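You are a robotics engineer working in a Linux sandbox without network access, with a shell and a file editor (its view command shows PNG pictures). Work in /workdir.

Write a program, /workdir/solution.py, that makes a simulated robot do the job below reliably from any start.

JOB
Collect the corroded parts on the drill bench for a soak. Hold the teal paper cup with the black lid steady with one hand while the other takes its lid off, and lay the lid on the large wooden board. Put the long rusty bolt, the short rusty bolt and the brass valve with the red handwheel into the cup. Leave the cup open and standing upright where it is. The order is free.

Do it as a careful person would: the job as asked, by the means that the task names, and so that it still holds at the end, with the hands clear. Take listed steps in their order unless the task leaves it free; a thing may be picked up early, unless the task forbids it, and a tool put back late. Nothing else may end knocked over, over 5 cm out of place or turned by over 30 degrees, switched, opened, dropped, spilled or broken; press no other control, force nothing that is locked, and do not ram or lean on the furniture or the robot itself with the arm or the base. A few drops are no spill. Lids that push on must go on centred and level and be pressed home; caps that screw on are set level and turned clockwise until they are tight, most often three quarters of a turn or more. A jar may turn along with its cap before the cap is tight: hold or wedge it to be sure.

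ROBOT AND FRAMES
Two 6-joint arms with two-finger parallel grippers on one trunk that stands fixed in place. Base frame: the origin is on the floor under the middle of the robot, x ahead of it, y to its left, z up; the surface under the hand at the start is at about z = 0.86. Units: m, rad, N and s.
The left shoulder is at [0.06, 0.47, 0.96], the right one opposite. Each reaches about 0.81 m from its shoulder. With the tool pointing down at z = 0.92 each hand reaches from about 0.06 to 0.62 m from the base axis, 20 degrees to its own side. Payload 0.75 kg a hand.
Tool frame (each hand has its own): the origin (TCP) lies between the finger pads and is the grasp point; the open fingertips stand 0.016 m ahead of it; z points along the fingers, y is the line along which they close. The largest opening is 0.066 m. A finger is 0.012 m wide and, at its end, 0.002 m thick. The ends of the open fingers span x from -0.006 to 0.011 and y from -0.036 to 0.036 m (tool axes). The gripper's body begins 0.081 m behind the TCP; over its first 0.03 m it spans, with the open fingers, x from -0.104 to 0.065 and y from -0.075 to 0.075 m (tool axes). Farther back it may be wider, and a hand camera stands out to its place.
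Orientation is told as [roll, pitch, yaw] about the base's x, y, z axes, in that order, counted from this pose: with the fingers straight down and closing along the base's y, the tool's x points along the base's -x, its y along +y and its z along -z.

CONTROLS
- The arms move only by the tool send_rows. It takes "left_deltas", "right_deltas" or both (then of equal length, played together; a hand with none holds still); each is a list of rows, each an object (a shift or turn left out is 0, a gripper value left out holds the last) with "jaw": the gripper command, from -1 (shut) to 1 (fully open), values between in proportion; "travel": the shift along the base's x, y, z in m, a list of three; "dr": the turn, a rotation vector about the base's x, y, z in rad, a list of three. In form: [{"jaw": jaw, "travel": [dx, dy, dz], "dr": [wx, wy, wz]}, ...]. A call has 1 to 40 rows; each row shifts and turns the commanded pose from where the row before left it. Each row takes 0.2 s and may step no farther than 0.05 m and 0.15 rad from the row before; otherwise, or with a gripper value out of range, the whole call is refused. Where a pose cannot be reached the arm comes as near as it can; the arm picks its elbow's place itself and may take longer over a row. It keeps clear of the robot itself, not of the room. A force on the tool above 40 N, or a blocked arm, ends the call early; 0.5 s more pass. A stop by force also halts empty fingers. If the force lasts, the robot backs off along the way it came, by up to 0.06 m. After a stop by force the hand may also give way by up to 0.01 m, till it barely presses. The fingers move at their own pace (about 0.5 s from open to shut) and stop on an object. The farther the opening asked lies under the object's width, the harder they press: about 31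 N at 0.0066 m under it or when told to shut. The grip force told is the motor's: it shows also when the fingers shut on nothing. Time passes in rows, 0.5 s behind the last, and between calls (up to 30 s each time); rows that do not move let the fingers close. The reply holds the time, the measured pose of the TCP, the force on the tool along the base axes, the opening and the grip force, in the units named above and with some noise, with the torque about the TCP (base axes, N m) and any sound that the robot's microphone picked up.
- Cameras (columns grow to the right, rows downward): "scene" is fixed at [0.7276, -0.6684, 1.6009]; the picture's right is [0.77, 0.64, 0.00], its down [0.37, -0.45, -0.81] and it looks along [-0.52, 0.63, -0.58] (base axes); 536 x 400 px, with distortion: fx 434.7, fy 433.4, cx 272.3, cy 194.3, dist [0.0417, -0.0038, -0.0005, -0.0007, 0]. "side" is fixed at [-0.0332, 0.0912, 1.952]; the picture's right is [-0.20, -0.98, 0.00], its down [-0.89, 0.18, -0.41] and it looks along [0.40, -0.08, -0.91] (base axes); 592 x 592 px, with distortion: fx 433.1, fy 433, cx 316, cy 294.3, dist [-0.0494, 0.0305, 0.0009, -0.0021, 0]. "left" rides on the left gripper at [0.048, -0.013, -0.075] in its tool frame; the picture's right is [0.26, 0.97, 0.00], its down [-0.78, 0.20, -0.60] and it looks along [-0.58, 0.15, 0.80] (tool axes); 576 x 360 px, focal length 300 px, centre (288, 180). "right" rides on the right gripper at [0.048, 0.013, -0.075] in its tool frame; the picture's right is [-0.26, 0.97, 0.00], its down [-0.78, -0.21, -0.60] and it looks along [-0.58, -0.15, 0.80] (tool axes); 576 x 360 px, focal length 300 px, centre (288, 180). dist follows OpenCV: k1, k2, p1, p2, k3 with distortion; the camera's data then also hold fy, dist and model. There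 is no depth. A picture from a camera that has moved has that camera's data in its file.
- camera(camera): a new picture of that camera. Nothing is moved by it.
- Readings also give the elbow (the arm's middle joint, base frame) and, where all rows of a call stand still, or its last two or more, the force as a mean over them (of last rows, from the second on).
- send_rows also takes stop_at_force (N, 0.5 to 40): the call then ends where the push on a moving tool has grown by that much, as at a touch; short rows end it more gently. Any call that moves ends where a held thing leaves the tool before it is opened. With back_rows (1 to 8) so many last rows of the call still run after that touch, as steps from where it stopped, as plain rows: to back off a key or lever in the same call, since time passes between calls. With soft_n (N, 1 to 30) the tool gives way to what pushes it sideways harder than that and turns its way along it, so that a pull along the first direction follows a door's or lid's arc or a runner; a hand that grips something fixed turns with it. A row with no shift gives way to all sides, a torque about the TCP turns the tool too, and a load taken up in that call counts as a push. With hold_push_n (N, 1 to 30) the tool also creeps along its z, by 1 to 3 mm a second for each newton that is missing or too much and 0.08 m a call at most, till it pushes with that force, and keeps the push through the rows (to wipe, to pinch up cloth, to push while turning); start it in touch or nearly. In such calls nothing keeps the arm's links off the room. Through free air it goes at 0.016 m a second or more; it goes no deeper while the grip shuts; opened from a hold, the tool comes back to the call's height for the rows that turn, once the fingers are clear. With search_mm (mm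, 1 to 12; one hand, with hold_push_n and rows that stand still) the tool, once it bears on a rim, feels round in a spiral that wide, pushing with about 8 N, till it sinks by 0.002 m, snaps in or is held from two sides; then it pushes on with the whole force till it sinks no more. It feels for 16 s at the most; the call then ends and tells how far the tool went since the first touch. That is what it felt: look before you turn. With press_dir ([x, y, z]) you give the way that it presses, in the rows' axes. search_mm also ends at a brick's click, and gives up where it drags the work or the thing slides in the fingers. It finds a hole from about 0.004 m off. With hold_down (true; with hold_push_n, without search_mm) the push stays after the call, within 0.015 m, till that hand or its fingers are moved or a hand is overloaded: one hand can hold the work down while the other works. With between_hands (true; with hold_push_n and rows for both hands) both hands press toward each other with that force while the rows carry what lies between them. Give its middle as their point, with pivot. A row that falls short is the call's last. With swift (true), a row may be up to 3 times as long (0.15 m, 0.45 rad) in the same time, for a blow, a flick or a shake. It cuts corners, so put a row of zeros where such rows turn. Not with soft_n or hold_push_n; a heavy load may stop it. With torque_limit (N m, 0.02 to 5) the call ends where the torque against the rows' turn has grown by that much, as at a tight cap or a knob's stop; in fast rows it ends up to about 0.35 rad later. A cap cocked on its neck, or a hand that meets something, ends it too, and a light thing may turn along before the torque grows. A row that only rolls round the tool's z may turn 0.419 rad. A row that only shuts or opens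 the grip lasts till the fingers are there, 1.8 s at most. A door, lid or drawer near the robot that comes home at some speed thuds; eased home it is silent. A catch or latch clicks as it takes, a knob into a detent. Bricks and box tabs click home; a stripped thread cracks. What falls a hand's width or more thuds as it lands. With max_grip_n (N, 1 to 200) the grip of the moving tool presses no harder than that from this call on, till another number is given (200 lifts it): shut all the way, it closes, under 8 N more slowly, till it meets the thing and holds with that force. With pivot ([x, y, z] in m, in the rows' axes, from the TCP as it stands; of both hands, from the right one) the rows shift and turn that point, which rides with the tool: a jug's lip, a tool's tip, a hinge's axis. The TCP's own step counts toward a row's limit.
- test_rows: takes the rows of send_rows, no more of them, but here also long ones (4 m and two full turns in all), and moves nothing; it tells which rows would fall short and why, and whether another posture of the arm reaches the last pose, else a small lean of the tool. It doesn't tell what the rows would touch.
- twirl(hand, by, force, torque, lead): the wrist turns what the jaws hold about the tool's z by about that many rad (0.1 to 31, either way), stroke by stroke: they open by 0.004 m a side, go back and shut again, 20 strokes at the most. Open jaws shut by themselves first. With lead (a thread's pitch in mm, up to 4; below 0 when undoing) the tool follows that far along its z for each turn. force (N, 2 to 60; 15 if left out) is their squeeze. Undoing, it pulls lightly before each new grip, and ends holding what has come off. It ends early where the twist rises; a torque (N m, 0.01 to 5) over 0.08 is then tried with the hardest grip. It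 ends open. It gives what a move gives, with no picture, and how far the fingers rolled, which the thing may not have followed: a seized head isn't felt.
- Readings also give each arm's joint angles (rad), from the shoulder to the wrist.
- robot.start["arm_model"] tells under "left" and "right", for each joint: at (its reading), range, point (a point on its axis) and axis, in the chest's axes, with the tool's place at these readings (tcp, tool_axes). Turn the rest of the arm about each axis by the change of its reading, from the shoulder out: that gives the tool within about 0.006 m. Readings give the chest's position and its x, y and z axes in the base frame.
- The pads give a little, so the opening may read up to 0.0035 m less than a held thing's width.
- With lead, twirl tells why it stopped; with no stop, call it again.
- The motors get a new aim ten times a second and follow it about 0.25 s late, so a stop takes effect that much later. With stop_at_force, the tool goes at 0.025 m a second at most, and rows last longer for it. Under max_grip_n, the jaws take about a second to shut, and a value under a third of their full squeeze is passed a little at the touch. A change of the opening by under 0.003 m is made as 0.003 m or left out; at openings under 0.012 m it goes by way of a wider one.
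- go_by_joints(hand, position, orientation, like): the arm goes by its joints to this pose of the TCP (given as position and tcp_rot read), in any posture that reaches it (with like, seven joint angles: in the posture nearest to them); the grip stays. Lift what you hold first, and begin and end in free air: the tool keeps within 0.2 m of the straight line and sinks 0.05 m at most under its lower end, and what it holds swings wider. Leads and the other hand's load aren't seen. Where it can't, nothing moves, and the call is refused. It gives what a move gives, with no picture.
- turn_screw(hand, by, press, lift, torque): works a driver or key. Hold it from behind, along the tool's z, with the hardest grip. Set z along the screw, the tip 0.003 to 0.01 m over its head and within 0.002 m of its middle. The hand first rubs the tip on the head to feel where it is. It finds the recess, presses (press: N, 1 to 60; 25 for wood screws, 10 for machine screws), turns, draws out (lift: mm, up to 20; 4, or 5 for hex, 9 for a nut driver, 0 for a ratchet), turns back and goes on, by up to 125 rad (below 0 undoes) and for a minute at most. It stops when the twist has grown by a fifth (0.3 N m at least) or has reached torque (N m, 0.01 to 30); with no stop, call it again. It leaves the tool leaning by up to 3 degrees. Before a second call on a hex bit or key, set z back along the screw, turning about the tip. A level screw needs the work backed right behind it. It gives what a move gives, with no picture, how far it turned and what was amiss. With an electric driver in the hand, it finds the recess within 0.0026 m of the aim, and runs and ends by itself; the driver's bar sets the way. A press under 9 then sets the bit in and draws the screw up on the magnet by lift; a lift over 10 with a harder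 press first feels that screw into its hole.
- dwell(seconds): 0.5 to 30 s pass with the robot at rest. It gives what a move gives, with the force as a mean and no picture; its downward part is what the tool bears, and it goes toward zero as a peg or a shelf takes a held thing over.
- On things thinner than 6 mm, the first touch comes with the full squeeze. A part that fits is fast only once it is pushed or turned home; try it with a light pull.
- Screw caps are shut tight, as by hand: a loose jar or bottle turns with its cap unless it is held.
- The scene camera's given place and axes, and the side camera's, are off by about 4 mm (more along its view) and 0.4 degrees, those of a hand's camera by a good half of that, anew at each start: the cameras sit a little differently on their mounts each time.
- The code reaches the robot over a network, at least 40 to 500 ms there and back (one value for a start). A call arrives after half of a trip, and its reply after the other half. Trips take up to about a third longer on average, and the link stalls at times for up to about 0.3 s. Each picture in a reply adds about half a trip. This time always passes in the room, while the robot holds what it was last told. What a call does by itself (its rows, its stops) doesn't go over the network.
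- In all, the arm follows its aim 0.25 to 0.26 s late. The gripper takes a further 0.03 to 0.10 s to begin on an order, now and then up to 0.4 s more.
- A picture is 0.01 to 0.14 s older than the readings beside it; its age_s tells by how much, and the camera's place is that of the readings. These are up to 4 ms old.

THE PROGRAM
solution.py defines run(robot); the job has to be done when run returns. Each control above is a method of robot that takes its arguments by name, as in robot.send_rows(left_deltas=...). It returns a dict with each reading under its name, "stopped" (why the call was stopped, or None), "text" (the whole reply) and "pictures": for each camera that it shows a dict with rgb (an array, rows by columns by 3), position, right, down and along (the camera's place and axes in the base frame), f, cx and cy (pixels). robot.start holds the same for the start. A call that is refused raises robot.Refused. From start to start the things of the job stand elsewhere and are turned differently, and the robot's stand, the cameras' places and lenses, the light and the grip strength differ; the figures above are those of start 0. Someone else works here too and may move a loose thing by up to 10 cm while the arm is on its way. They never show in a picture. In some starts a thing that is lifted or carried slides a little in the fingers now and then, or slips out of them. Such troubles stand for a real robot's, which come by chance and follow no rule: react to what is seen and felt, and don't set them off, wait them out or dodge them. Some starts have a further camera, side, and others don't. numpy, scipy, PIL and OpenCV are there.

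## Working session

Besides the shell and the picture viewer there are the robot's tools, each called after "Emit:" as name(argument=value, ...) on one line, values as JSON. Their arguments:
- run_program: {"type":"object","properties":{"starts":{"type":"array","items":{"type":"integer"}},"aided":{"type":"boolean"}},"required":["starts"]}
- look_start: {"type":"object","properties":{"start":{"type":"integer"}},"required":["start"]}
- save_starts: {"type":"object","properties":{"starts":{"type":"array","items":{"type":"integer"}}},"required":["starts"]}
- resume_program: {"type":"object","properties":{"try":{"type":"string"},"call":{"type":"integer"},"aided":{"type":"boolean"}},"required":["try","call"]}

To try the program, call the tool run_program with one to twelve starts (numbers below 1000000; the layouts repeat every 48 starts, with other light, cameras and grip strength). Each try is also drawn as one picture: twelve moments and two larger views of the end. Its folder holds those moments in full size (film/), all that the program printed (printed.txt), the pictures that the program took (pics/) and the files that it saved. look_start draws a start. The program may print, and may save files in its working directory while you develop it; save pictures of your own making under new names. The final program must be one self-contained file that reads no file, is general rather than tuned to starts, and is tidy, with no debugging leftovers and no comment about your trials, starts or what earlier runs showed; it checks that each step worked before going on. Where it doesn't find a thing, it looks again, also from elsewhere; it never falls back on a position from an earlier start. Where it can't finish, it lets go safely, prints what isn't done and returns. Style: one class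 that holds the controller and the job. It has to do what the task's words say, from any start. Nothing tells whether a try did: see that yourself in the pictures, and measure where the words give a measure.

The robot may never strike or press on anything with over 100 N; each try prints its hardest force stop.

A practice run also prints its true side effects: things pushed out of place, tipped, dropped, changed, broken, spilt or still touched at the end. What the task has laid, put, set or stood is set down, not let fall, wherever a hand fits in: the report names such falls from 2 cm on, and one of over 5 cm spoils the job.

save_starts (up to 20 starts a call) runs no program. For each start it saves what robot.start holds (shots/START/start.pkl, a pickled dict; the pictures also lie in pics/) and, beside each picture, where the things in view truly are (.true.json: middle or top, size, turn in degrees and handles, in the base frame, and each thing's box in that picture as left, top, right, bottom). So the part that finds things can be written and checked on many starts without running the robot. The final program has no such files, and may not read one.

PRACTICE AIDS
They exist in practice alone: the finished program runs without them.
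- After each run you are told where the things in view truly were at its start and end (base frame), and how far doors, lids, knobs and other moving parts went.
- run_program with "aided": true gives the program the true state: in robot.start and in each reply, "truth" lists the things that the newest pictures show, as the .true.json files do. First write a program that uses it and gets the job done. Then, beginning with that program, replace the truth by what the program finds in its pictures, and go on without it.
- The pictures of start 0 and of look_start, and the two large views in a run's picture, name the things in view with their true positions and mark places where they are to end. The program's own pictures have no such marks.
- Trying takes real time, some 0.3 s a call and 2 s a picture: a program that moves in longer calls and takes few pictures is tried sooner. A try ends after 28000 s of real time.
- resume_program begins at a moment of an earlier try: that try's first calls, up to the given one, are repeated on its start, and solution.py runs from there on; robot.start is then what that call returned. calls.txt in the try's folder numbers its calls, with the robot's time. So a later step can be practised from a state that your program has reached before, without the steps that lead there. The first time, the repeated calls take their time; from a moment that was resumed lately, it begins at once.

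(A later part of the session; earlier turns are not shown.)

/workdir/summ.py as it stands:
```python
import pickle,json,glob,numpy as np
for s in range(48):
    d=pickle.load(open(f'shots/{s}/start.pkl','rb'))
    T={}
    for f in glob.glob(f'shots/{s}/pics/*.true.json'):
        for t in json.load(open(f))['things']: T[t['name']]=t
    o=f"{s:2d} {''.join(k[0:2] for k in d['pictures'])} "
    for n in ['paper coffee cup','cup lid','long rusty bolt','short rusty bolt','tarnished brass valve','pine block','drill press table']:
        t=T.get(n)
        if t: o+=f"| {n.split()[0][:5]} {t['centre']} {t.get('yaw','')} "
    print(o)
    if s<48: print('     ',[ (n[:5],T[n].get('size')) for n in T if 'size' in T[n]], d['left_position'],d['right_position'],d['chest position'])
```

```bash
cd /workdir; cat vis.py; echo ------; cat fing2.py; echo ------; cat t4.py; echo -----; cat solution.py; cat lv.py; cat mont.py
```

```text
import numpy as np, cv2, pickle, json, glob
from scipy.optimize import least_squares
from scipy.ndimage import map_coordinates
from lib import *
class View:
    def __init__(s,p):
        s.rgb=p['rgb']; s.pos=A(p['position'],float)
        U,_,V=np.linalg.svd(A([p['right'],p['down'],p['along']],float).T); s.R=U@V
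        s.K=A([[p['f'],0,p['cx']],[0,p.get('fy',p['f']),p['cy']],[0,0,1.]]); s.dist=A(p.get('dist',np.zeros(5)),float)
        s.h,s.w=s.rgb.shape[:2]
    def px(s,P):
        c=(A(P)-s.pos)@s.R; z=np.maximum(c[...,2],1e-3); x=c[...,0]/z; y=c[...,1]/z
        k1,k2,p1,p2,k3=s.dist; r=np.minimum(x*x+y*y,2.); g=1+r*(k1+r*(k2+r*k3))
        return np.stack([s.K[0,0]*(x*g+2*p1*x*y+p2*(r+2*x*x))+s.K[0,2]-.5,s.K[1,1]*(y*g+p1*(r+2*y*y)+2*p2*x*y)+s.K[1,2]-.5],-1)
    def rays(s,uv):
        n=cv2.undistortPoints(A(uv,float).reshape(-1,1,2)+.5,s.K,s.dist).reshape(-1,2)
        d=np.c_[n,np.ones(len(n))]@s.R.T
        return d/np.linalg.norm(d,axis=1,keepdims=True)
    def onz(s,uv,z):
        d=s.rays(uv); return s.pos+d*((z-s.pos[2])/d[:,2:3])
    def samp(s,img,uv): return map_coordinates(img,[uv[...,1],uv[...,0]],order=1,mode='nearest')
def load(s):
    d=pickle.load(open(f'/workdir/shots/{s}/start.pkl','rb')); T={}
    for f in glob.glob(f'/workdir/shots/{s}/pics/*.true.json'):
        for t in json.load(open(f))['things']: T[t['name']]=t
    return d,T
def frame(axis):
    e=np.cross([0,1,0],axis); e/=np.linalg.norm(e); return e,np.cross(axis,e)
def cone_pts(foot,axis,eye,r0,r1,H,n=24):
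    """silhouette points of the teal wall with outward directions; kind 0 side,1 foot,2 top"""
    e,f=frame(axis); v=eye-foot; k=(r1-r0)/H
    rho=np.hypot(v@e,v@f); a0=np.arctan2(v@f,v@e); c=(r0+k*(v@axis))/max(rho,1e-6)
    c=min(c,.999)
    da=np.arccos(c); t=(np.arange(n)+.5)/n
    a=np.r_[np.full(n,a0-da),np.full(n,a0+da),a0+da*(2*t-1)*.9,a0+da*(2*t-1)*.85]
    h=np.r_[t*H*.94,t*H*.94,np.zeros(n),np.full(n,H)]
    rad=np.outer(np.cos(a),e)+np.outer(np.sin(a),f); tan=np.cross(axis,rad)
    P=foot+rad*(r0+k*h)[:,None]+np.outer(h,axis)
    kind=np.repeat([0,0,1,2],n)
    T=np.where((kind==0)[:,None],axis+k*rad,tan)
    O=np.where((kind==0)[:,None],rad,np.where((kind==1)[:,None],-1,1)*(axis+k*rad))
    return P,T,O,kind
def normals(v,P,T,O):
    p=v.px(P); t=v.px(P+T*1e-4)-p; o=v.px(P+O*1e-4)-p
    n=np.c_[t[:,1],-t[:,0]]; n/=np.linalg.norm(n,axis=1,keepdims=True)+1e-12
    return p,n*np.sign((n*o).sum(1))[:,None]

from scipy.spatial import cKDTree
CUP=(.0303,.0438,.1555)
def finger_mask(v,p,R,op,grow=6):
    m=np.zeros((v.h,v.w),np.uint8)
    for sg in (1,-1):
        P=A([[x,sg*(op/2+y),z] for z,xs,ys in ((.016,(-.006,.006),(0,.003)),(-.02,(-.0125,.0145),(0,.012)),(-.05,(-.02,.023),(0,.022))) for x in xs for y in ys])
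        cv2.fillConvexPoly(m,cv2.convexHull(v.px(p+P@R.T).round().astype(np.int32)),1)
    return cv2.dilate(m,np.ones((2*grow+1,)*2,np.uint8))>0
def teal(v):
    im=cv2.GaussianBlur(v.rgb.astype(np.float32),(0,0),.8); r,g,b=im[...,0],im[...,1],im[...,2]
    return ((g-r)/(g+r+20)>.10)&((g-r)>1.2*(b-g))
def cup_contour(v,near,hide=None):
    m=teal(v).astype(np.uint8); n,lab,st,ce=cv2.connectedComponentsWithStats(m)
    cnt=np.bincount(lab[near].ravel(),minlength=n); cnt[0]=0
    if cnt.max()<30: return None
    m=np.isin(lab,np.where(cnt>.08*cnt.max())[0]).astype(np.uint8)
    C=np.vstack([c[:,0] for c in cv2.findContours(m,cv2.RETR_EXTERNAL,cv2.CHAIN_APPROX_NONE)[0]])
    ok=(C[:,0]>2)&(C[:,0]<v.w-3)&(C[:,1]>2)&(C[:,1]<v.h-3)
    if hide is not None: ok&=~hide[C[:,1],C[:,0]]
    hull=np.zeros_like(m); cv2.fillConvexPoly(hull,cv2.convexHull(C),1)
    edge=cv2.erode(hull,np.ones((5,5),np.uint8))==0
    g=cv2.GaussianBlur(v.rgb[...,1].astype(np.float32),(0,0),.7); mf=m.astype(np.float32)
    out=cv2.blur(g*(1-mf),(5,5))/(cv2.blur(1-mf,(5,5))+1e-6); ins=cv2.blur(g*mf,(7,7))/(cv2.blur(mf,(7,7))+1e-6)
    ok&=(edge|(out<.85*ins))[C[:,1],C[:,0]]
    return C[ok].astype(float)
def fit_cup(v,foot,hide=None,st=.08,sp=.03,shape=CUP,axis=A([0,0,1.])):
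    H=shape[2]; mid=foot+axis*H/2
    def pose(x):
        a=axis+[x[3],x[4],0]; a/=np.linalg.norm(a); return mid+x[:3]-a*H/2,a
    def model(x,n=40):
        P,T,O,k=cone_pts(*pose(x),v.pos,*shape,n=n); return P,T,O,k
    x=np.zeros(5); near=np.zeros((v.h,v.w),np.uint8)
    cv2.fillConvexPoly(near,cv2.convexHull(v.px(model(x)[0]).clip(-3000,3000).astype(np.int32)),1)
    C=cup_contour(v,cv2.dilate(near,np.ones((31,31)))>0,hide)
    if C is None or len(C)<20: return None
    C=C[::max(1,len(C)//300)]
    W=1/A([sp,sp,sp,st,st]); im=v.rgb.astype(np.float32); g=im[...,1]-im[...,0]
    for it,sc in enumerate([30,30,20,20,12,12,8,8,5,5,3,3,2,2,1.2,1.2,.8,.8,.6,.6,.6]):
        P,T,O,k=model(x); p,n=normals(v,P,T,O)
        J=np.stack([((v.px(model(x+e*1e-5)[0])-p)*n).sum(1)/1e-5 for e in np.eye(5)],1)
        _,i=cKDTree(p).query(C); Q=C
        if sc<2.5:
            t=np.arange(-3.5,3.6,.25); pr=v.samp(g,C[:,None]+t[None,:,None]*n[i][:,None])
            gr=np.maximum(pr[:,:-1]-pr[:,1:],0)**2+1e-6; Q=C+n[i]*((gr*(t[1:]-.125)).sum(1)/gr.sum(1))[:,None]
        r=((Q-p[i])*n[i]).sum(1); w=1/(1+(r/sc)**2)**2/sc**2*.1
        Hs=(J[i]*w[:,None]).T@J[i]+np.diag(W**2); x=x+np.linalg.solve(Hs,(J[i]*w[:,None]).T@r-W**2*x)
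    f,a=pose(x); good=np.abs(r)<1.5
    return dict(foot=f,axis=a,fit=good.mean(),rms=np.sqrt(np.mean(r[good]**2)),cov=np.linalg.inv(Hs),pts=p,C=C,kinds=np.bincount(k[i][good],minlength=3))
def hand_cup(d,h,foot,pic=None,**k):
    v=View(pic or d.cam(h)); p,R=d.pose(h)
    return fit_cup(v,A(foot),finger_mask(v,p,R,d.last[h+'_opening']),**k)
def seen(d,h,foot,hh,**k):
    o=hand_cup(d,h,foot,**k); d.p(' cup seen',(o['foot']+o['axis']*hh),np.degrees(o['axis'][:2]).round(1),round(o['fit'],2),o['kinds'],(np.sqrt(np.diag(o['cov']))*1000).round(1)); return o
def upright(a): 
    w=np.cross([0,0,1],a); return rv(w/np.linalg.norm(w)*np.arcsin(np.linalg.norm(w)))
def dots(v):
    m=teal(v).astype(np.uint8); n,lab,st,ce=cv2.connectedComponentsWithStats(1-m,connectivity=4); out=[]
    r=v.rgb[...,0].astype(np.float32)
    for k in range(1,n):
        x,y,w,h,a=st[k]
        if a<12 or a>1500 or x<4 or y<4 or x+w>v.w-4 or y+h>v.h-4: continue
        sl=np.s_[y-3:y+h+3,x-3:x+w+3]; b=(lab[sl]==k).astype(np.uint8); ring=(cv2.dilate(b,np.ones((7,7)))>0)&(m[sl]>0)
        lo,hi=np.median(r[sl][ring]),np.percentile(r[sl][b>0],80)
        if hi<lo*1.3+5: continue
        wt=np.clip((r[sl]-lo)/(hi-lo)*2-.5,0,1)*cv2.dilate(b,np.ones((3,3))); M=cv2.moments(wt)
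        if M['m00']<5: continue
        ell=4*np.pi*np.sqrt(max(M['mu20']*M['mu02']-M['mu11']**2,0))/M['m00']
        if M['m00']/ell>.9: out.append((x-3+M['m10']/M['m00'],y-3+M['m01']/M['m00'],M['m00']))
    return A(out).reshape(-1,3)
def on_cone(v,uv,foot,axis,shape):
    r0,r1,H=shape;k=(r1-r0)/H; e,f=frame(axis); B=A([e,f,axis]); o=B@(v.pos-foot); d=v.rays(uv)@B.T
    a=d[:,0]**2+d[:,1]**2-(k*d[:,2])**2; b=d[:,:2]@o[:2]-k*d[:,2]*(r0+k*o[2]); c=o[:2]@o[:2]-(r0+k*o[2])**2
    t=(-b-np.sqrt(np.maximum(b*b-a*c,0)))/a; P=o+d*t[:,None]
    return np.arctan2(P[:,1],P[:,0]),P[:,2]
------
from vis import *
RC=A([[-0.256,0.9667,0.0001],[-0.7758,-0.2054,-0.5966],[-0.5767,-0.1528,0.8025]]).T; PC=A([0.0476,0.0127,-0.0747])
# (u0,v0,y0),(u1,v1,y1),side
L=A([[175.3,143.1,-.0385,117,174.5,-.044,1],[197.6,175.3,-.0345,180.7,259.8,-.0355,-1],[405.5,88.2,.0385,490.5,94,.044,-1],[395.4,135.6,.0345,442.5,224.1,.0355,1]])
def geom(L):
    N=[];J=[];Z=[]
    for l in L:
        a,b=l[:2],l[3:5]; t=(b-a)/np.linalg.norm(b-a); n=A([-t[1],t[0]])*l[6]; N.append(n)
        for q in (l[:3],l[3:6]):
            c=A([(q[0]+.5-288)/300.1,(q[1]+.5-180)/300.1,1]); z=(q[2]-PC[1])/(RC@c)[1]; Z.append(z)
            J.append(-300.1/z*A([n[0],n[1],-n@c[:2]]))
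    return A(N),A(J),A(Z)
def measure(rgb,h,L):
    g=np.log(rgb.astype(np.float32).max(2)+25)
    if h=='left': g=g[:,::-1]
    out=np.full((4,2),np.nan); N,_,_=geom(L)
    for k,l in enumerate(L):
        a,b,n=l[:2],l[3:5],N[k]; u=np.linspace(0,1,30); p=a+u[:,None]*(b-a); o=np.arange(-22,22.1,.25); uv=p[:,None]+o[None,:,None]*n
        pr=map_coordinates(g,[uv[...,1],uv[...,0]],order=1); lin=np.exp(pr); gr=pr[:,8:]-pr[:,:-8]; j=gr.argmax(1); ok=gr.max(1)>.5
        if ok.sum()<20: continue
        w=np.maximum(np.diff(lin),0)**2*(np.abs(np.arange(len(o)-1)-j[:,None]-4)<12)+1e-12; e=(w*(o[:-1]+.125)).sum(1)/w.sum(1)
        c=np.polyfit(u[ok],e[ok],1); r=e-np.polyval(c,u)
        if np.std(r[ok])<.4: out[k]=c[1],c[0]+c[1]
    return out.ravel()
def solve(m,J):
    ok=np.isfinite(m); H=J[ok].T@J[ok]/.7**2+np.eye(3)/.0025**2; t=np.linalg.solve(H,J[ok].T@m[ok]/.7**2); return t,m-J@t
if __name__=='__main__':
  pics=[(h,load(s)[0]['pictures'][h]['rgb']) for h in ('right','left') for s in range(48)]
  for it in range(4):
    N,J,Z=geom(L); M=A([measure(r,h,L) for h,r in pics]); S=[solve(m,J) for m in M]; T=A([s[0] for s in S]); Rr=A([s[1] for s in S])
    full=np.isfinite(M).sum(1)>=6
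    good=full&(np.nanmax(np.abs(np.nan_to_num(Rr)),1)<3)
    upd=np.nanmedian(Rr[good],0)+J@T[good].mean(0)
    print(full.sum(),good.sum(),T[good].mean(0)*1000,T[good].std(0)*1000,np.nanstd(Rr[good],0).round(2),upd.round(2))
    L[:,:2]+=upd[0::2,None]*N; L[:,3:5]+=upd[1::2,None]*N
  print(L.round(4).tolist(),Z)
  print(T[2]*1000,T[50]*1000,M[2],Rr[2])
------
from vis import *
ROWS=A([.0168,.037,.106,.1263,.1465]); obs=[]
for run,h,idx in (('005','right',range(0,6)),('007','right',range(0,3)),('008','left',(0,1,2))):
  Ls=[l for l in pickle.load(open(glob.glob(f'runs/{run}*')[0]+'/log.pkl','rb')) if l[0]==h]
  for i in idx:
    c,pic,L,T=Ls[i]
    v=View(pic); p,R=FK(c,q6(c,L[c+'_joint angles']))
    o=fit_cup(v,A([.345,.05,.865]),finger_mask(v,p,R,L[c+'_opening'])); D=dots(v)
    if len(D)<5: continue
    a,z=on_cone(v,D[:,:2],o['foot'],o['axis'],CUP); row=np.abs(z[:,None]-ROWS).argmin(1); ok=np.abs(z-ROWS[row])<.004
    st=A([0,.5,0,.5,0])[row]*np.pi/6; ph=np.angle(np.exp(12j*(a-st))[ok].sum())/12; an=st+np.round((a-st-ph)/(np.pi/6))*np.pi/6
    ok&=np.abs(a-an-ph)<.06
    if ok.sum()>=5: obs.append((v,D[ok,:2],row[ok],an[ok],np.r_[o['foot'],o['axis'][:2],ph],run,i,o))
def pts(x,row,an,sh):
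    ax=A([x[3],x[4],np.sqrt(1-x[3]**2-x[4]**2)]); e,f=frame(ax); z=np.r_[ROWS[0],sh[2:5],ROWS[4]][row]; r=sh[0]+sh[1]*z
    return x[:3]+np.outer(z,ax)+r[:,None]*(np.outer(np.cos(an+x[5]),e)+np.outer(np.sin(an+x[5]),f))
def res(X): return np.concatenate([(o[0].px(pts(X[5+6*i:11+6*i],o[2],o[3],X[:5]))-o[1]).ravel() for i,o in enumerate(obs)])
X=np.r_[.0303,.087,ROWS[1:4],np.concatenate([o[4] for o in obs])]
r=least_squares(res,X,x_scale='jac',loss='soft_l1',f_scale=.3); X=r.x; print(X[:5]*1000,np.std(r.fun),np.median(np.abs(r.fun)))
sh=X[:5]
for i,o in enumerate(obs):
    x=X[5+6*i:11+6*i]; ax=A([x[3],x[4],np.sqrt(1-x[3]**2-x[4]**2)]); print(o[5],o[6],len(o[2]),(x[:3]+ax*.172-[.338,.06,1.035])*1000,np.degrees(x[3:5]))
    v=o[0]
    if (o[5],o[6]) in (('005',5),('005',3),('005',2),('005',1),('008',1),('008',2)):
        # profile along the nearest generator, and silhouettes
        e=v.pos-x[:3]; e-=ax*(e@ax); e/=np.linalg.norm(e); z=np.arange(-.01,.19,.00025)
        pr=v.samp(v.rgb[...,1].astype(float)-v.rgb[...,0],v.px(x[:3]+np.outer(z,ax)+np.outer(sh[0]+sh[1]*z,e))); g=np.gradient(pr)
        print('   teal from',z[z<.01][g[z<.01].argmax()],'to',z[z>.152][g[z>.152].argmin()],'cam h',(v.pos-x[:3])@ax)
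        P,T,O,k=cone_pts(x[:3],ax,v.pos,sh[0],sh[0]+sh[1]*.155,.155); p,n=normals(v,P,T,O); t=np.arange(-5,5.1,.25)
        gr=np.maximum(-np.diff(v.samp(v.rgb[...,1].astype(float)-v.rgb[...,0],p[:,None]+t[None,:,None]*n[:,None])),0)**2+1e-9
        off=(gr*(t[1:]-.125)).sum(1)/gr.sum(1)*np.linalg.norm(P-v.pos,axis=1)/300*1000; print('   side offs mm',np.median(off[:24]).round(2),np.median(off[24:48]).round(2))
pickle.dump((X,[(o[5],o[6]) for o in obs]),open('bundle.pkl','wb'))
i=[k for k,o in enumerate(obs) if (o[5],o[6])==('005',2)][0]; j=[k for k,o in enumerate(obs) if (o[5],o[6])==('005',5)][0]
from mont import mont
ims=[]
for i in (i,j):
    x=X[5+6*i:11+6*i]; v=obs[i][0]; ax=A([x[3],x[4],np.sqrt(1-x[3]**2-x[4]**2)]); e=v.pos-x[:3]; e-=ax*(e@ax); e/=np.linalg.norm(e); f=np.cross(ax,e)
    # resample on the plane through the axis facing the camera
    a,z=np.meshgrid(np.arange(-.06,.06,.0002),np.arange(.19,.14,-.0002)); uv=v.px(x[:3]+a[...,None]*f+z[...,None]*ax)
    im=np.dstack([v.samp(v.rgb[...,c].astype(float),uv) for c in (2,1,0)]); im=(255*(im/255)**.55).astype(np.uint8).copy()
    for zz in np.arange(.145,.19,.005): cv2.putText(im,f'-{zz*1000:.0f}',(0,int((.19-zz)/.0002)+4),0,.4,(0,255,255))
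    for aa in (-.05,-.045,-.04,.04,.045,.05): im[::4,int(round((aa+.06)/.0002))]=(0,0,255)
    ims.append(im); print('cam h',(v.pos-x[:3])@ax,'dist',(v.pos-x[:3])@e)
cv2.imwrite('view/c.png',cv2.resize(mont(ims,2),None,fx=1.4,fy=1.4))
-----
import sys; sys.path.insert(0,'/workdir')
from vis import *
def run(robot):
    d=Dev(robot); d.cam('side'); H=CUP[2]
    foot=A(d.truth['paper coffee cup']['centre']); foot[2]=.863
    h='right'
    yaw=np.arctan2(foot[1]+.47,foot[0]-.06); u=A([np.cos(yaw),np.sin(yaw),0])
    a=np.radians(18); R=ori(yaw,a,np.pi/2); op=.046
    d.jaw(h,op/.033-1)
    d.jgo(h,foot-u*.13+[0,0,.19],R); d.show(h)
    o=seen(d,h,foot,H)
    def at(r,z=.0055):
        # lower fingertip at (r,z) once the jaws are 0.016 apart
        E=upright(o['axis']); Q=E@R; up=Q[:,1]*np.sign(Q[2,1])
        return o['foot']+o['axis']*(H+z)-E@u*r-Q[:,2]*.016+up*.008,Q
    d.go(h,*at(.075),fix=1); d.show(h)
    o=seen(d,h,o['foot'],H)
    d.go(h,*at(.057),step=.005,fix=1); d.show(h)
    o=seen(d,h,o['foot'],H)
    for r in (.05,.045,.041):
        d.go(h,*at(r),step=.005); d.show(h,r); d.p('     ',at(r)[0])
    d.cam(h)
    for f in (5,15):
        d.jaw(h,-1,6,max_grip_n=f); d.show(h); d.cam(h)
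        if d.last['right_opening']<.005: break
    else:
      for i in range(10):
        d.send(h,[{'travel':[0,0,.005]},{},{}]); d.show(h); d.p('     L',d.last['left_position'],d.last['left_mean force'])
        if i%3==1: d.cam(h)
    d.save()
"""lv.py RUN cam [cols] [scale] [indices]: montage of a run's pictures"""
import sys,glob,cv2,numpy as np,os
from mont import mont
run=sorted(glob.glob(f'runs/{sys.argv[1]}*'))[-1]
cams=sys.argv[2].split(',')
cols=int(sys.argv[3]) if len(sys.argv)>3 else 3
sc=float(sys.argv[4]) if len(sys.argv)>4 else 1
fs=[f for f in sorted(glob.glob(run+'/pics/*.png')) if any(f.endswith(c+'.png') for c in cams)]
if len(sys.argv)>5: fs=eval('fs'+sys.argv[5])
ims=[]
for f in fs:
    i=cv2.imread(f); i=(255*(i/255.)**float(os.environ.get('G',0.8))).astype(np.uint8)
    i=cv2.resize(i,None,fx=sc,fy=sc,interpolation=cv2.INTER_AREA if sc<1 else cv2.INTER_CUBIC)
    cv2.putText(i,os.path.basename(f)[:-4],(5,18),0,.6,(0,255,255),2); ims.append(i)
cv2.imwrite('view/c.png',mont(ims,cols))
import cv2,numpy as np,pickle,sys
def mont(ims,cols,sz=None):
    if sz: ims=[cv2.resize(i,sz,interpolation=cv2.INTER_AREA) for i in ims]
    h=max(i.shape[0] for i in ims); w=max(i.shape[1] for i in ims)
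    rows=(len(ims)+cols-1)//cols
    o=np.zeros((rows*h,cols*w,3),np.uint8)
    for k,i in enumerate(ims): o[k//cols*h:k//cols*h+i.shape[0],k%cols*w:k%cols*w+i.shape[1]]=i
    return o
if __name__=='__main__':
  for cam in ['scene','side']:
    for b in range(0,48,12):
        ims=[]
        for s in range(b,b+12):
            d=pickle.load(open(f'shots/{s}/start.pkl','rb'))
            i=d['pictures'][cam]['rgb'][:,:,::-1].copy()
            cv2.putText(i,str(s),(5,25),0,1,(0,255,255),2); ims.append(i)
        cv2.imwrite(f'view/{cam}_{b}.png',mont(ims,4))
```

View /workdir/start0/pics/000_scene.png

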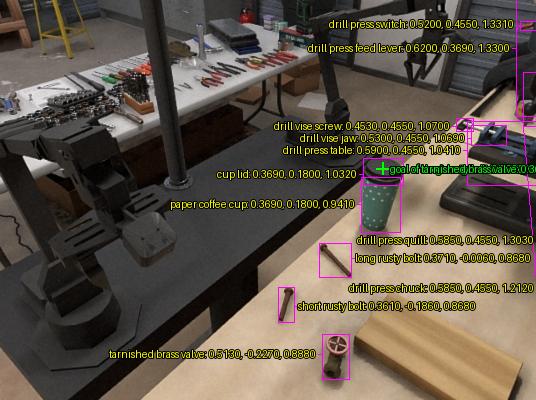

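View /workdir/start0/pics/000_side.png

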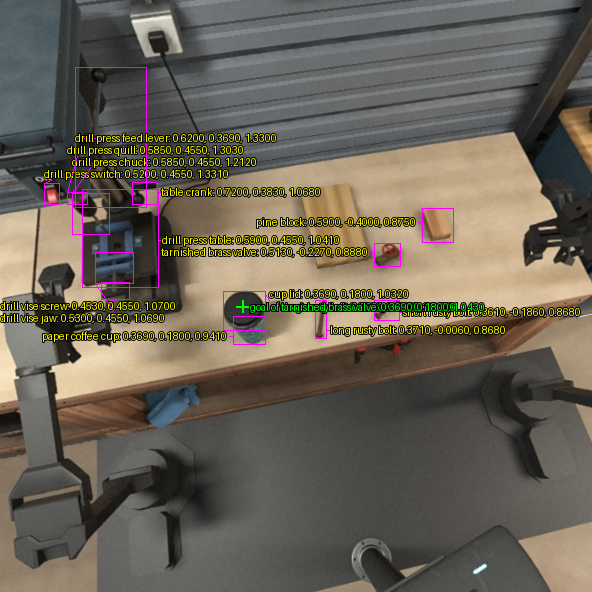

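```bash
cd /workdir; python lv.py 012 right 3 0.9; cat runs/012*/log.txt; cat shots/2/pics/*scene.true.json | head -c 3000; python summ.py | head -60
```

```text
 r [ 0.2821 -0.0593  1.0517] z [ 0.45  0.83 -0.32] F [ 1. -1.  6.] op 0.046 0.1 pap[343,55,942]y8t1 cup[344,56,1032]y8t1
 cup seen [0.3568 0.0426 1.0219] [ 2.8 -3.2] 0.84 [171  72  87] [0.5 0.5 0.6 4.1 4.1]
 r [ 0.3158 -0.036   1.0379] z [ 0.44  0.85 -0.28] F [ -7. -11.   0.] op 0.046 0.1 pap[343,55,942]y8t1 cup[345,56,1032]y8t1
 cup seen [0.3577 0.0437 1.0238] [ 2.7 -3.4] 0.78 [98 72 94] [0.4 0.6 0.6 4.7 3.4]
 r [ 0.3265 -0.0183  1.0385] z [ 0.44  0.85 -0.28] F [-4. -8. -1.] op 0.046 0.1 pap[343,55,942]y8t1 cup[345,56,1032]y8t1
 cup seen [0.3561 0.0429 1.0244] [ 2.4 -3.4] 0.75 [ 91  81 104] [0.8 1.3 1.5 6.5 8.2]
0.05 r [ 0.3268 -0.014   1.0428] z [ 0.44  0.86 -0.28] F [ -5. -13.  -0.] op 0.046 0.0 pap[343,55,942]y8t1 cup[345,56,1032]y8t1
      [ 0.3271 -0.0134  1.0404]
0.045 r [ 0.3292 -0.0083  1.0404] z [ 0.44  0.86 -0.28] F [ -6. -12.  -1.] op 0.046 0.0 pap[343,55,942]y8t1 cup[345,56,1032]y8t1
      [ 0.3294 -0.009   1.0405]
0.041 r [ 0.3302 -0.0049  1.0394] z [ 0.43  0.86 -0.28] F [ -8. -11.  -0.] op 0.046 0.1 pap[343,55,942]y8t1 cup[345,56,1032]y8t1
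      [ 0.3313 -0.0054  1.0407]
 r [ 0.3311 -0.0043  1.0391] z [ 0.43  0.86 -0.28] F [-5. -7.  1.] op 0.0 24.2 pap[343,56,942]y9t2 cup[344,59,1033]y9t2
{"time_s": 0.0, "things": [{"name": "paper coffee cup", "centre": [0.338, 0.06, 0.941], "size": [0.09, 0.088, 0.162], "yaw": 4.0, "tilt": 0, "foot_top_z": [0.86, 1.022], "box": [252, 208, 285, 248]}, {"name": "long rusty bolt", "centre": [0.328, -0.134, 0.868], "size": [0.108, 0.022, 0.019], "yaw": 96.0, "tilt": 3, "foot_top_z": [0.856, 0.88], "box": [305, 266, 344, 290]}, {"name": "short rusty bolt", "centre": [0.433, -0.069, 0.868], "size": [0.078, 0.022, 0.019], "yaw": 150.0, "tilt": 4, "foot_top_z": [0.856, 0.88], "box": [313, 232, 341, 247]}, {"name": "tarnished brass valve", "centre": [0.464, -0.221, 0.888], "size": [0.07, 0.04, 0.056], "yaw": -88.0, "tilt": 0, "foot_top_z": [0.86, 0.916], "box": [366, 244, 395, 272]}, {"name": "drill vise screw", "centre": [0.453, 0.355, 1.07], "handles": [[0.45, 0.355, 1.07]], "moves": "turns", "axis": [1.0, 0.0, 0.0], "pivot": [0.47, 0.355, 1.07], "now": -0.0, "shut_open": [0.0, 2520.0], "box": [203, 110, 223, 125]}, {"name": "drill vise jaw", "centre": [0.53, 0.355, 1.069], "moves": "slides", "axis": [1.0, 0.0, 0.0], "now": -0.0, "shut_open": [0.0, 0.028], "box": [218, 95, 245, 115]}, {"name": "drill press switch", "centre": [0.52, 0.355, 1.331], "handles": [[0.514, 0.355, 1.328]], "moves": "turns", "axis": [0.0, 1.0, 0.0], "pivot": [0.535, 0.355, 1.338], "now": -0.0, "shut_open": [0.0, 50.0], "box": [219, 15, 231, 29]}, {"name": "drill press chuck", "centre": [0.585, 0.355, 1.212], "moves": "turns", "axis": [0.0, 0.0, -1.0], "pivot": [0.585, 0.355, 1.16], "now": 0.0, "shut_open": [0.0, 360.0], "box": [236, 45, 250, 85]}, {"name": "drill press table", "centre": [0.59, 0.355, 1.041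], "moves": "slides", "axis": [0.0, 0.0, 1.0], "now": 0.06, "shut_open": [0.0, 0.08], "box": [205, 74, 286, 132]}, {"name": "drill press quill", "centre": [0.585, 0.355, 1.303], "moves": "slides", "axis": [0.0, 0.0, -1.0], "now": -0.0, "shut_open": [0.0, 0.07], "box": [235, 35, 250, 46]}, {"name": "pine block", "centre": [0.55, -0.37, 0.875], "size": [0.09, 0.06, 0.03], "yaw": 0.0, "tilt": 0, "foot_top_z": [0.86, 0.89], "box": [427, 259, 444, 286]}, {"name": "drill press feed lever", "centre": [0.62, 0.269, 1.33], "handles": [[0.517, 0.255, 1.417]], "moves": "turns", "axis": [0.0, -1.0, 0.0], "pivot": [0.62, 0.285, 1.33], "now": -0.0, "shut_open": [0.0, 160.0], "box": [245, -13, 315, 76]}, {"name": "cup lid", "centre": [0.338, 0.06, 1.032], "size": [0.092, 0.092, 0.016], "yaw": 4.0, "tilt": 0, "foot_top_z": [1.024, 1.04], "box": [250, 184, 287, 215]}]} 0 scrilesi | paper [0.369, 0.18, 0.941] -114.0 | cup [0.369, 0.18, 1.032] -114.0 | long [0.371, -0.006, 0.868] -19.0 | short [0.361, -0.186, 0.868] -65.0 | tarni [0.513, -0.227, 0.888] -69.0 | pine [0.59, -0.4, 0.875] 0.0 | drill [0.59, 0.455, 1.041]  
      [('paper', [0.09, 0.088, 0.162]), ('long ', [0.108, 0.022, 0.019]), ('short', [0.078, 0.022, 0.019]), ('tarni', [0.07, 0.04, 0.056]), ('cup l', [0.092, 0.092, 0.016]), ('pine ', [0.09, 0.06, 0.03])] [0.3004, 0.47, 1.1582] [0.3004, -0.4702, 1.1586] [-0.0, -0.0001, 0.9599]
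 1 scrilesi | paper [0.295, 0.209, 0.941] 81.0 | cup [0.295, 0.209, 1.032] 81.0 | long [0.34, 0.093, 0.868] -160.0 | short [0.398, -0.1, 0.868] 41.0 | tarni [0.276, -0.214, 0.888] 158.0 | pine [0.5, -0.326, 0.875] 0.0 
      [('paper', [0.09, 0.088, 0.162]), ('long ', [0.108, 0.022, 0.019]), ('short', [0.078, 0.022, 0.019]), ('tarni', [0.07, 0.04, 0.056]), ('cup l', [0.092, 0.092, 0.016]), ('pine ', [0.09, 0.06, 0.03])] [0.2896, 0.2049, 1.21] [0.3001, -0.4703, 1.1584] [-0.0, -0.0002, 0.9601]
 2 scrilesi | paper [0.338, 0.06, 0.941] 4.0 | cup [0.338, 0.06, 1.032] 4.0 | long [0.328, -0.134, 0.868] 96.0 | short [0.433, -0.069, 0.868] 150.0 | tarni [0.464, -0.221, 0.888] -88.0 | pine [0.55, -0.37, 0.875] 0.0 | drill [0.59, 0.355, 1.041]  
      [('paper', [0.09, 0.088, 0.162]), ('long ', [0.108, 0.022, 0.019]), ('short', [0.078, 0.022, 0.019]), ('tarni', [0.07, 0.04, 0.056]), ('pine ', [0.09, 0.06, 0.03]), ('cup l', [0.092, 0.092, 0.016])] [0.3001, 0.4704, 1.1582] [0.3002, -0.4698, 1.1584] [-0.0, -0.0, 0.9599]
 3 scrilesi | paper [0.325, 0.034, 0.941] 58.0 | cup [0.325, 0.034, 1.032] 58.0 | long [0.397, -0.165, 0.868] 163.0 | short [0.436, -0.261, 0.868] -69.0 | tarni [0.299, -0.414, 0.888] 77.0 | drill [0.54, 0.455, 1.041]  
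      [('paper', [0.09, 0.088, 0.162]), ('long ', [0.108, 0.022, 0.019]), ('short', [0.078, 0.022, 0.019]), ('tarni', [0.07, 0.04, 0.056]), ('cup l', [0.092, 0.092, 0.016])] [0.3003, 0.47, 1.1581] [0.2651, -0.2352, 1.2109] [-0.0001, -0.0003, 0.9601]
 4 scrilesi | paper [0.474, 0.148, 0.941] -112.0 | cup [0.474, 0.148, 1.032] -112.0 | long [0.367, -0.056, 0.868] -7.0 | short [0.332, -0.148, 0.868] 113.0 | tarni [0.34, -0.31, 0.888] 99.0 | pine [0.499, -0.4, 0.875] 0.0 | drill [0.59, 0.455, 1.041]  
      [('paper', [0.09, 0.088, 0.162]), ('long ', [0.108, 0.022, 0.019]), ('short', [0.078, 0.022, 0.019]), ('tarni', [0.07, 0.04, 0.056]), ('pine ', [0.09, 0.06, 0.03]), ('cup l', [0.092, 0.092, 0.016])] [0.3005, 0.4698, 1.1584] [0.3006, -0.4706, 1.1583] [0.0002, -0.0, 0.9596]
 5 scrilesi | paper [0.284, 0.193, 0.941] 22.0 | cup [0.284, 0.193, 1.032] 22.0 | long [0.351, 0.054, 0.868] -60.0 | short [0.303, -0.092, 0.868] 115.0 | tarni [0.393, -0.179, 0.888] 115.0 | pine [0.5, -0.297, 0.875] 0.0 | drill [0.54, 0.505, 1.041]  
      [('paper', [0.09, 0.088, 0.162]), ('long ', [0.108, 0.022, 0.019]), ('short', [0.078, 0.022, 0.019]), ('tarni', [0.07, 0.04, 0.056]), ('cup l', [0.092, 0.092, 0.016]), ('pine ', [0.09, 0.06, 0.03])] [0.2912, 0.2014, 1.2097] [0.3006, -0.4707, 1.1584] [-0.0001, 0.0002, 0.96]
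 6 scrilesi | paper [0.383, 0.197, 0.941] 81.0 | cup [0.383, 0.197, 1.032] 81.0 | long [0.412, 0.029, 0.868] -146.0 | short [0.445, -0.244, 0.868] 69.0 | tarni [0.554, -0.187, 0.888] 105.0 | pine [0.55, -0.331, 0.875] 0.0 | drill [0.59, 0.555, 1.041]  
      [('paper', [0.09, 0.088, 0.162]), ('long ', [0.108, 0.022, 0.019]), ('short', [0.078, 0.022, 0.019]), ('tarni', [0.07, 0.04, 0.056]), ('cup l', [0.092, 0.092, 0.016]), ('pine ', [0.09, 0.06, 0.03])] [0.3005, 0.4706, 1.1578] [0.3007, -0.4698, 1.158] [0.0, 0.0002, 0.9598]
 7 scrilesi | paper [0.453, 0.087, 0.941] -113.0 | cup [0.453, 0.087, 1.032] -113.0 | long [0.363, -0.188, 0.868] -47.0 | short [0.439, -0.362, 0.868] 164.0 | tarni [0.324, -0.388, 0.888] 122.0 | drill [0.59, 0.455, 1.041]  
      [('paper', [0.09, 0.088, 0.162]), ('long ', [0.108, 0.022, 0.019]), ('short', [0.078, 0.022, 0.019]), ('tarni', [0.07, 0.04, 0.056]), ('cup l', [0.092, 0.092, 0.016])] [0.3004, 0.4704, 1.158] [0.2947, -0.1979, 1.2097] [0.0, 0.0, 0.9598]
 8 scrilesi | paper [0.331, 0.149, 0.941] 69.0 | cup [0.331, 0.149, 1.032] 69.0 | long [0.268, -0.116, 0.868] 60.0 | short [0.417, -0.142, 0.868] 11.0 | tarni [0.322, -0.348, 0.888] 16.0 | pine [0.5, -0.468, 0.875] 0.0 | drill [0.54, 0.505, 1.041]  
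      [('paper', [0.09, 0.088, 0.162]), ('long ', [0.108, 0.022, 0.019]), ('short', [0.078, 0.022, 0.019]), ('tarni', [0.07, 0.04, 0.056]), ('pine ', [0.09, 0.06, 0.03]), ('cup l', [0.092, 0.092, 0.016])] [0.3002, 0.4697, 1.1575] [0.3008, -0.4703, 1.1582] [0.0001, -0.0, 0.9599]
 9 scrilesi | paper [0.334, 0.154, 0.941] 84.0 | cup [0.334, 0.154, 1.032] 84.0 | long [0.445, 0.04, 0.868] -86.0 | short [0.35, 0.048, 0.868] -133.0 | tarni [0.415, -0.223, 0.888] -13.0 | pine [0.519, -0.3, 0.875] 0.0 
      [('paper', [0.09, 0.088, 0.162]), ('long ', [0.108, 0.022, 0.019]), ('short', [0.078, 0.022, 0.019]), ('tarni', [0.07, 0.04, 0.056]), ('cup l', [0.092, 0.092, 0.016]), ('pine ', [0.09, 0.06, 0.03])] [0.303, 0.1842, 1.2087] [0.3006, -0.4699, 1.1587] [0.0001, -0.0, 0.9602]
10 scrilesi | paper [0.452, 0.321, 0.941] 45.0 | cup [0.452, 0.321, 1.032] 45.0 | long [0.343, 0.112, 0.868] 160.0 | short [0.493, -0.053, 0.868] -177.0 | tarni [0.47, -0.206, 0.888] 165.0 | pine [0.55, -0.311, 0.875] 0.0 
      [('paper', [0.09, 0.088, 0.162]), ('long ', [0.108, 0.022, 0.019]), ('short', [0.078, 0.022, 0.019]), ('tarni', [0.07, 0.04, 0.056]), ('cup l', [0.092, 0.092, 0.016]), ('pine ', [0.09, 0.06, 0.03])] [0.2853, 0.2104, 1.2095] [0.3006, -0.4697, 1.1585] [-0.0, -0.0003, 0.9599]
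11 scrilesi | paper [0.394, 0.173, 0.941] 61.0 | cup [0.394, 0.173, 1.032] 61.0 | long [0.376, -0.022, 0.868] 105.0 | short [0.441, -0.123, 0.868] -12.0 | tarni [0.548, -0.14, 0.888] 132.0 
      [('paper', [0.09, 0.088, 0.162]), ('long ', [0.108, 0.022, 0.019]), ('short', [0.078, 0.022, 0.019]), ('tarni', [0.07, 0.04, 0.056]), ('cup l', [0.092, 0.092, 0.016])] [0.2996, 0.1907, 1.21] [0.3004, -0.47, 1.1584] [0.0001, 0.0, 0.96]
12 scrilesi | paper [0.433, 0.124, 0.941] 79.0 | cup [0.433, 0.124, 1.032] 79.0 | long [0.286, -0.12, 0.868] 58.0 | short [0.398, -0.118, 0.868] 101.0 | tarni [0.316, -0.337, 0.888] 118.0 | pine [0.5, -0.469, 0.875] 0.0 | drill [0.54, 0.505, 1.041]  
      [('paper', [0.09, 0.088, 0.162]), ('long ', [0.108, 0.022, 0.019]), ('short', [0.078, 0.022, 0.019]), ('tarni', [0.07, 0.04, 0.056]), ('pine ', [0.09, 0.06, 0.03]), ('cup l', [0.092, 0.092, 0.016])] [0.3003, 0.4702, 1.1579] [0.3003, -0.4697, 1.1585] [0.0, 0.0001, 0.96]
13 scrilesi | paper [0.462, 0.101, 0.941] -70.0 | cup [0.462, 0.101, 1.032] -70.0 | long [0.478, -0.057, 0.868] 101.0 | short [0.406, -0.241, 0.868] -37.0 | tarni [0.413, -0.362, 0.888] 8.0 | drill [0.59, 0.505, 1.041]  
      [('paper', [0.09, 0.088, 0.162]), ('long ', [0.108, 0.022, 0.019]), ('short', [0.078, 0.022, 0.019]), ('tarni', [0.07, 0.04, 0.056]), ('cup l', [0.092, 0.092, 0.016])] [0.3004, 0.4699, 1.1578] [0.3016, -0.187, 1.2094] [0.0, 0.0, 0.9601]
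14 scrilesi | paper [0.322, 0.165, 0.941] -44.0 | cup [0.322, 0.165, 1.032] -44.0 | long [0.42, -0.085, 0.868] 118.0 | short [0.296, -0.14, 0.868] -124.0 | tarni [0.404, -0.265, 0.888] 127.0 | pine [0.5, -0.347, 0.875] 0.0 | drill [0.54, 0.705, 1.041]  
      [('paper', [0.09, 0.088, 0.162]), ('long ', [0.108, 0.022, 0.019]), ('short', [0.078, 0.022, 0.019]), ('tarni', [0.07, 0.04, 0.056]), ('cup l', [0.092, 0.092, 0.016]), ('pine ', [0.09, 0.06, 0.03])] [0.3001, 0.4706, 1.1582] [0.3005, -0.4704, 1.1582] [-0.0, -0.0001, 0.9599]
15 scrilesi | paper [0.4, 0.127, 0.941] 172.0 | cup [0.4, 0.127, 1.032] 172.0 | long [0.457, -0.111, 0.868] 174.0 | short [0.384, -0.271, 0.868] -124.0 | tarni [0.45, -0.242, 0.888] -92.0 | drill [0.54, 0.555, 1.041]  
      [('paper', [0.09, 0.088, 0.162]), ('long ', [0.108, 0.022, 0.019]), ('short', [0.078, 0.022, 0.019]), ('tarni', [0.07, 0.04, 0.056]), ('cup l', [0.092, 0.092, 0.016])] [0.3007, 0.4702, 1.1578] [0.2944, -0.1971, 1.2093] [0.0, 0.0001, 0.9599]
16 scrilesi | paper [0.339, 0.05, 0.941] 71.0 | cup [0.339, 0.05, 1.032] 71.0 | long [0.432, -0.155, 0.868] 37.0 | short [0.528, -0.377, 0.868] 70.0 | tarni [0.422, -0.377, 0.888] 72.0 | drill [0.59, 0.455, 1.041]  
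      [('paper', [0.09, 0.088, 0.162]), ('long ', [0.108, 0.022, 0.019]), ('short', [0.078, 0.022, 0.019]), ('tarni', [0.07, 0.04, 0.056]), ('cup l', [0.092, 0.092, 0.016])] [0.3001, 0.4699, 1.1578] [0.2889, -0.3038, 1.2107] [0.0, -0.0, 0.96]
17 scrilesi | paper [0.519, 0.32, 0.941] 136.0 | cup [0.519, 0.32, 1.032] 136.0 | long [0.301, 0.17, 0.868] -130.0 | short [0.278, -0.057, 0.868] -37.0 | tarni [0.411, -0.089, 0.888] -140.0 | drill [0.54, 0.505, 1.041]  
      [('paper', [0.09, 0.088, 0.162]), ('long ', [0.108, 0.022, 0.019]), ('short', [0.078, 0.022, 0.019]), ('tarni', [0.07, 0.04, 0.056]), ('cup l', [0.092, 0.092, 0.016])] [0.2796, 0.3114, 1.2103] [0.3004, -0.47, 1.1584] [0.0002, -0.0001, 0.9599]
18 scrilesi | paper [0.382, -0.005, 0.941] 170.0 | cup [0.382, -0.005, 1.032] 170.0 | long [0.352, -0.174, 0.868] 14.0 | short [0.414, -0.344, 0.868] -12.0 | tarni [0.446, -0.478, 0.888] 27.0 | drill [0.59, 0.505, 1.041]  
      [('paper', [0.09, 0.088, 0.162]), ('long ', [0.108, 0.022, 0.019]), ('short', [0.078, 0.022, 0.019]), ('tarni', [0.07, 0.04, 0.056]), ('cup l', [0.092, 0.092, 0.016])] [0.3003, 0.4702, 1.1579] [0.2943, -0.2978, 1.2104] [-0.0002, -0.0001, 0.9599]
19 scrilesi | paper [0.33, 0.044, 0.941] 94.0 | cup [0.33, 0.044, 1.032] 94.0 | long [0.37, -0.249, 0.868] -131.0 | short [0.513, -0.301, 0.868] -28.0 | tarni [0.413, -0.399, 0.888] 178.0 | drill [0.59, 0.555, 1.041]  
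      [('paper', [0.09, 0.088, 0.162]), ('long ', [0.108, 0.022, 0.019]), ('short', [0.078, 0.022, 0.019]), ('tarni', [0.07, 0.04, 0.056]), ('cup l', [0.092, 0.092, 0.016])] [0.3005, 0.4704, 1.158] [0.2833, -0.2126, 1.2094] [0.0002, -0.0002, 0.9602]
20 scrilesi | paper [0.468, 0.2, 0.941] -2.0 | cup [0.468, 0.2, 1.032] -2.0 | long [0.393, -0.049, 0.868] -127.0 | short [0.463, -0.19, 0.868] 92.0 | tarni [0.322, -0.197, 0.888] -54.0 | pine [0.5, -0.41, 0.875] 0.0 | drill [0.54, 0.505, 1.041]  
      [('paper', [0.09, 0.088, 0.162]), ('long ', [0.108, 0.022, 0.019]), ('short', [0.078, 0.022, 0.019]), ('tarni', [0.07, 0.04, 0.056]), ('cup l', [0.092, 0.092, 0.016]), ('pine ', [0.09, 0.06, 0.03])] [0.3004, 0.4693, 1.158] [0.3007, -0.4704, 1.1583] [-0.0, -0.0002, 0.9601]
21 scrilesi | paper [0.457, 0.118, 0.941] 144.0 | cup [0.457, 0.118, 1.032] 144.0 | long [0.311, 0.045, 0.868] 79.0 | short [0.321, -0.086, 0.867] 164.0 | tarni [0.46, -0.186, 0.888] 161.0 | pine [0.55, -0.311, 0.875] 0.0 | drill [0.59, 0.455, 1.041]  
      [('paper', [0.09, 0.088, 0.162]), ('long ', [0.108, 0.022, 0.019]), ('short', [0.078, 0.022, 0.019]), ('tarni', [0.07, 0.04, 0.056]), ('cup l', [0.092, 0.092, 0.016]), ('pine ', [0.09, 0.06, 0.03])] [0.2998, 0.47, 1.1582] [0.3004, -0.4699, 1.1585] [0.0002, -0.0001, 0.9601]
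22 scrilesi | paper [0.382, 0.164, 0.941] -13.0 | cup [0.382, 0.164, 1.032] -13.0 | long [0.44, 0.011, 0.868] -152.0 | short [0.345, -0.058, 0.868] 171.0 | tarni [0.409, -0.169, 0.888] 89.0 | pine [0.55, -0.285, 0.875] 0.0 | drill [0.59, 0.505, 1.041]  
      [('paper', [0.09, 0.088, 0.162]), ('long ', [0.108, 0.022, 0.019]), ('short', [0.078, 0.022, 0.019]), ('tarni', [0.07, 0.04, 0.056]), ('cup l', [0.092, 0.092, 0.016]), ('pine ', [0.09, 0.06, 0.03])] [0.3002, 0.4705, 1.1578] [0.3007, -0.4696, 1.1581] [0.0, -0.0, 0.96]
23 scrilesi | paper [0.436, 0.083, 0.941] -94.0 | cup [0.436, 0.083, 1.032] -94.0 | long [0.313, 0.032, 0.868] 85.0 | short [0.351, -0.063, 0.868] 153.0 | tarni [0.424, -0.193, 0.888] 134.0 | pine [0.55, -0.297, 0.875] 0.0 | drill [0.59, 0.455, 1.041]  
      [('paper', [0.09, 0.088, 0.162]), ('long ', [0.108, 0.022, 0.019]), ('short', [0.078, 0.022, 0.019]), ('tarni', [0.07, 0.04, 0.056]), ('pine ', [0.09, 0.06, 0.03]), ('cup l', [0.092, 0.092, 0.016])] [0.3007, 0.47, 1.1578] [0.301, -0.4704, 1.1582] [-0.0001, 0.0, 0.9598]
24 scrilesi | paper [0.449, 0.188, 0.941] -171.0 | cup [0.449, 0.188, 1.032] -171.0 | long [0.29, 0.007, 0.868] -113.0 | short [0.409, -0.054, 0.868] -6.0 | tarni [0.393, -0.189, 0.888] 134.0 | pine [0.5, -0.271, 0.875] 0.0 | drill [0.54, 0.405, 1.041]  
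      [('paper', [0.09, 0.088, 0.162]), ('long ', [0.108, 0.022, 0.019]), ('short', [0.078, 0.022, 0.019]), ('tarni', [0.07, 0.04, 0.056]), ('cup l', [0.092, 0.092, 0.016]), ('pine ', [0.09, 0.06, 0.03])] [0.2999, 0.4702, 1.1581] [0.3007, -0.4698, 1.1582] [-0.0001, -0.0001, 0.96]
25 scrilesi | paper [0.43, 0.092, 0.941] 125.0 | cup [0.43, 0.092, 1.032] 125.0 | long [0.38, -0.058, 0.868] -28.0 | short [0.33, -0.171, 0.868] 1.0 | tarni [0.287, -0.363, 0.888] -70.0 | pine [0.5, -0.412, 0.875] 0.0 | drill [0.54, 0.305, 1.041]  
      [('paper', [0.09, 0.088, 0.162]), ('long ', [0.108, 0.022, 0.019]), ('short', [0.078, 0.022, 0.019]), ('tarni', [0.07, 0.04, 0.056]), ('cup l', [0.092, 0.092, 0.016]), ('pine ', [0.09, 0.06, 0.03])] [0.3005, 0.4698, 1.158] [0.2878, -0.2068, 1.2105] [0.0, 0.0, 0.9601]
26 scrilesi | paper [0.406, 0.306, 0.941] 52.0 | cup [0.406, 0.306, 1.032] 52.0 | long [0.395, 0.018, 0.868] -110.0 | short [0.306, -0.031, 0.868] -55.0 | tarni [0.475, -0.231, 0.888] -175.0 | pine [0.5, -0.308, 0.875] 0.0 | drill [0.54, 0.455, 1.041]  
      [('paper', [0.09, 0.088, 0.162]), ('long ', [0.108, 0.022, 0.019]), ('short', [0.078, 0.022, 0.019]), ('tarni', [0.07, 0.04, 0.056]), ('cup l', [0.092, 0.092, 0.016]), ('pine ', [0.09, 0.06, 0.03])] [0.2987, 0.2932, 1.2103] [0.3004, -0.4704, 1.1585] [-0.0, -0.0001, 0.9601]
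27 scrilesi | paper [0.447, 0.093, 0.941] 80.0 | cup [0.447, 0.093, 1.032] 80.0 | long [0.332, -0.041, 0.868] 123.0 | short [0.375, -0.167, 0.868] 52.0 | tarni [0.403, -0.247, 0.888] -9.0 | pine [0.5, -0.381, 0.875] 0.0 | drill [0.54, 0.505, 1.041]  
      [('paper', [0.09, 0.088, 0.162]), ('long ', [0.108, 0.022, 0.019]), ('short', [0.078, 0.022, 0.019]), ('tarni', [0.07, 0.04, 0.056]), ('pine ', [0.09, 0.06, 0.03]), ('cup l', [0.092, 0.092, 0.016])] [0.3002, 0.4697, 1.158] [0.3007, -0.47, 1.158] [-0.0, -0.0, 0.96]
28 scrilesi | paper [0.479, 0.121, 0.941] -74.0 | cup [0.479, 0.121, 1.032] -74.0 | long [0.541, -0.217, 0.868] 127.0 | short [0.35, -0.354, 0.868] -74.0 | tarni [0.416, -0.43, 0.888] -71.0 | drill [0.59, 0.505, 1.041]  
      [('paper', [0.09, 0.088, 0.162]), ('long ', [0.108, 0.022, 0.019]), ('short', [0.078, 0.022, 0.019]), ('tarni', [0.07, 0.04, 0.056]), ('cup l', [0.092, 0.092, 0.016])] [0.3006, 0.4704, 1.1584] [0.2842, -0.2129, 1.2104] [0.0, 0.0, 0.9601]
29 scrilesi | paper [0.498, 0.135, 0.941] 93.0 | cup [0.498, 0.135, 1.032] 93.0 | long [0.3, 0.006, 0.868] 19.0 | short [0.411, -0.095, 0.868] 167.0 | tarni [0.393, -0.197, 0.888] 6.0 | pine [0.5, -0.311, 0.875] 0.0 | drill [0.54, 0.505, 1.041]  
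      [('paper', [0.09, 0.088, 0.162]), ('long ', [0.108, 0.022, 0.019]), ('short', [0.078, 0.022, 0.019]), ('tarni', [0.07, 0.04, 0.056]), ('pine ', [0.09, 0.06, 0.03]), ('cup l', [0.092, 0.092, 0.016])] [0.3003, 0.4698, 1.1579] [0.3005, -0.4698, 1.1586] [-0.0001, 0.0001, 0.9599]
```

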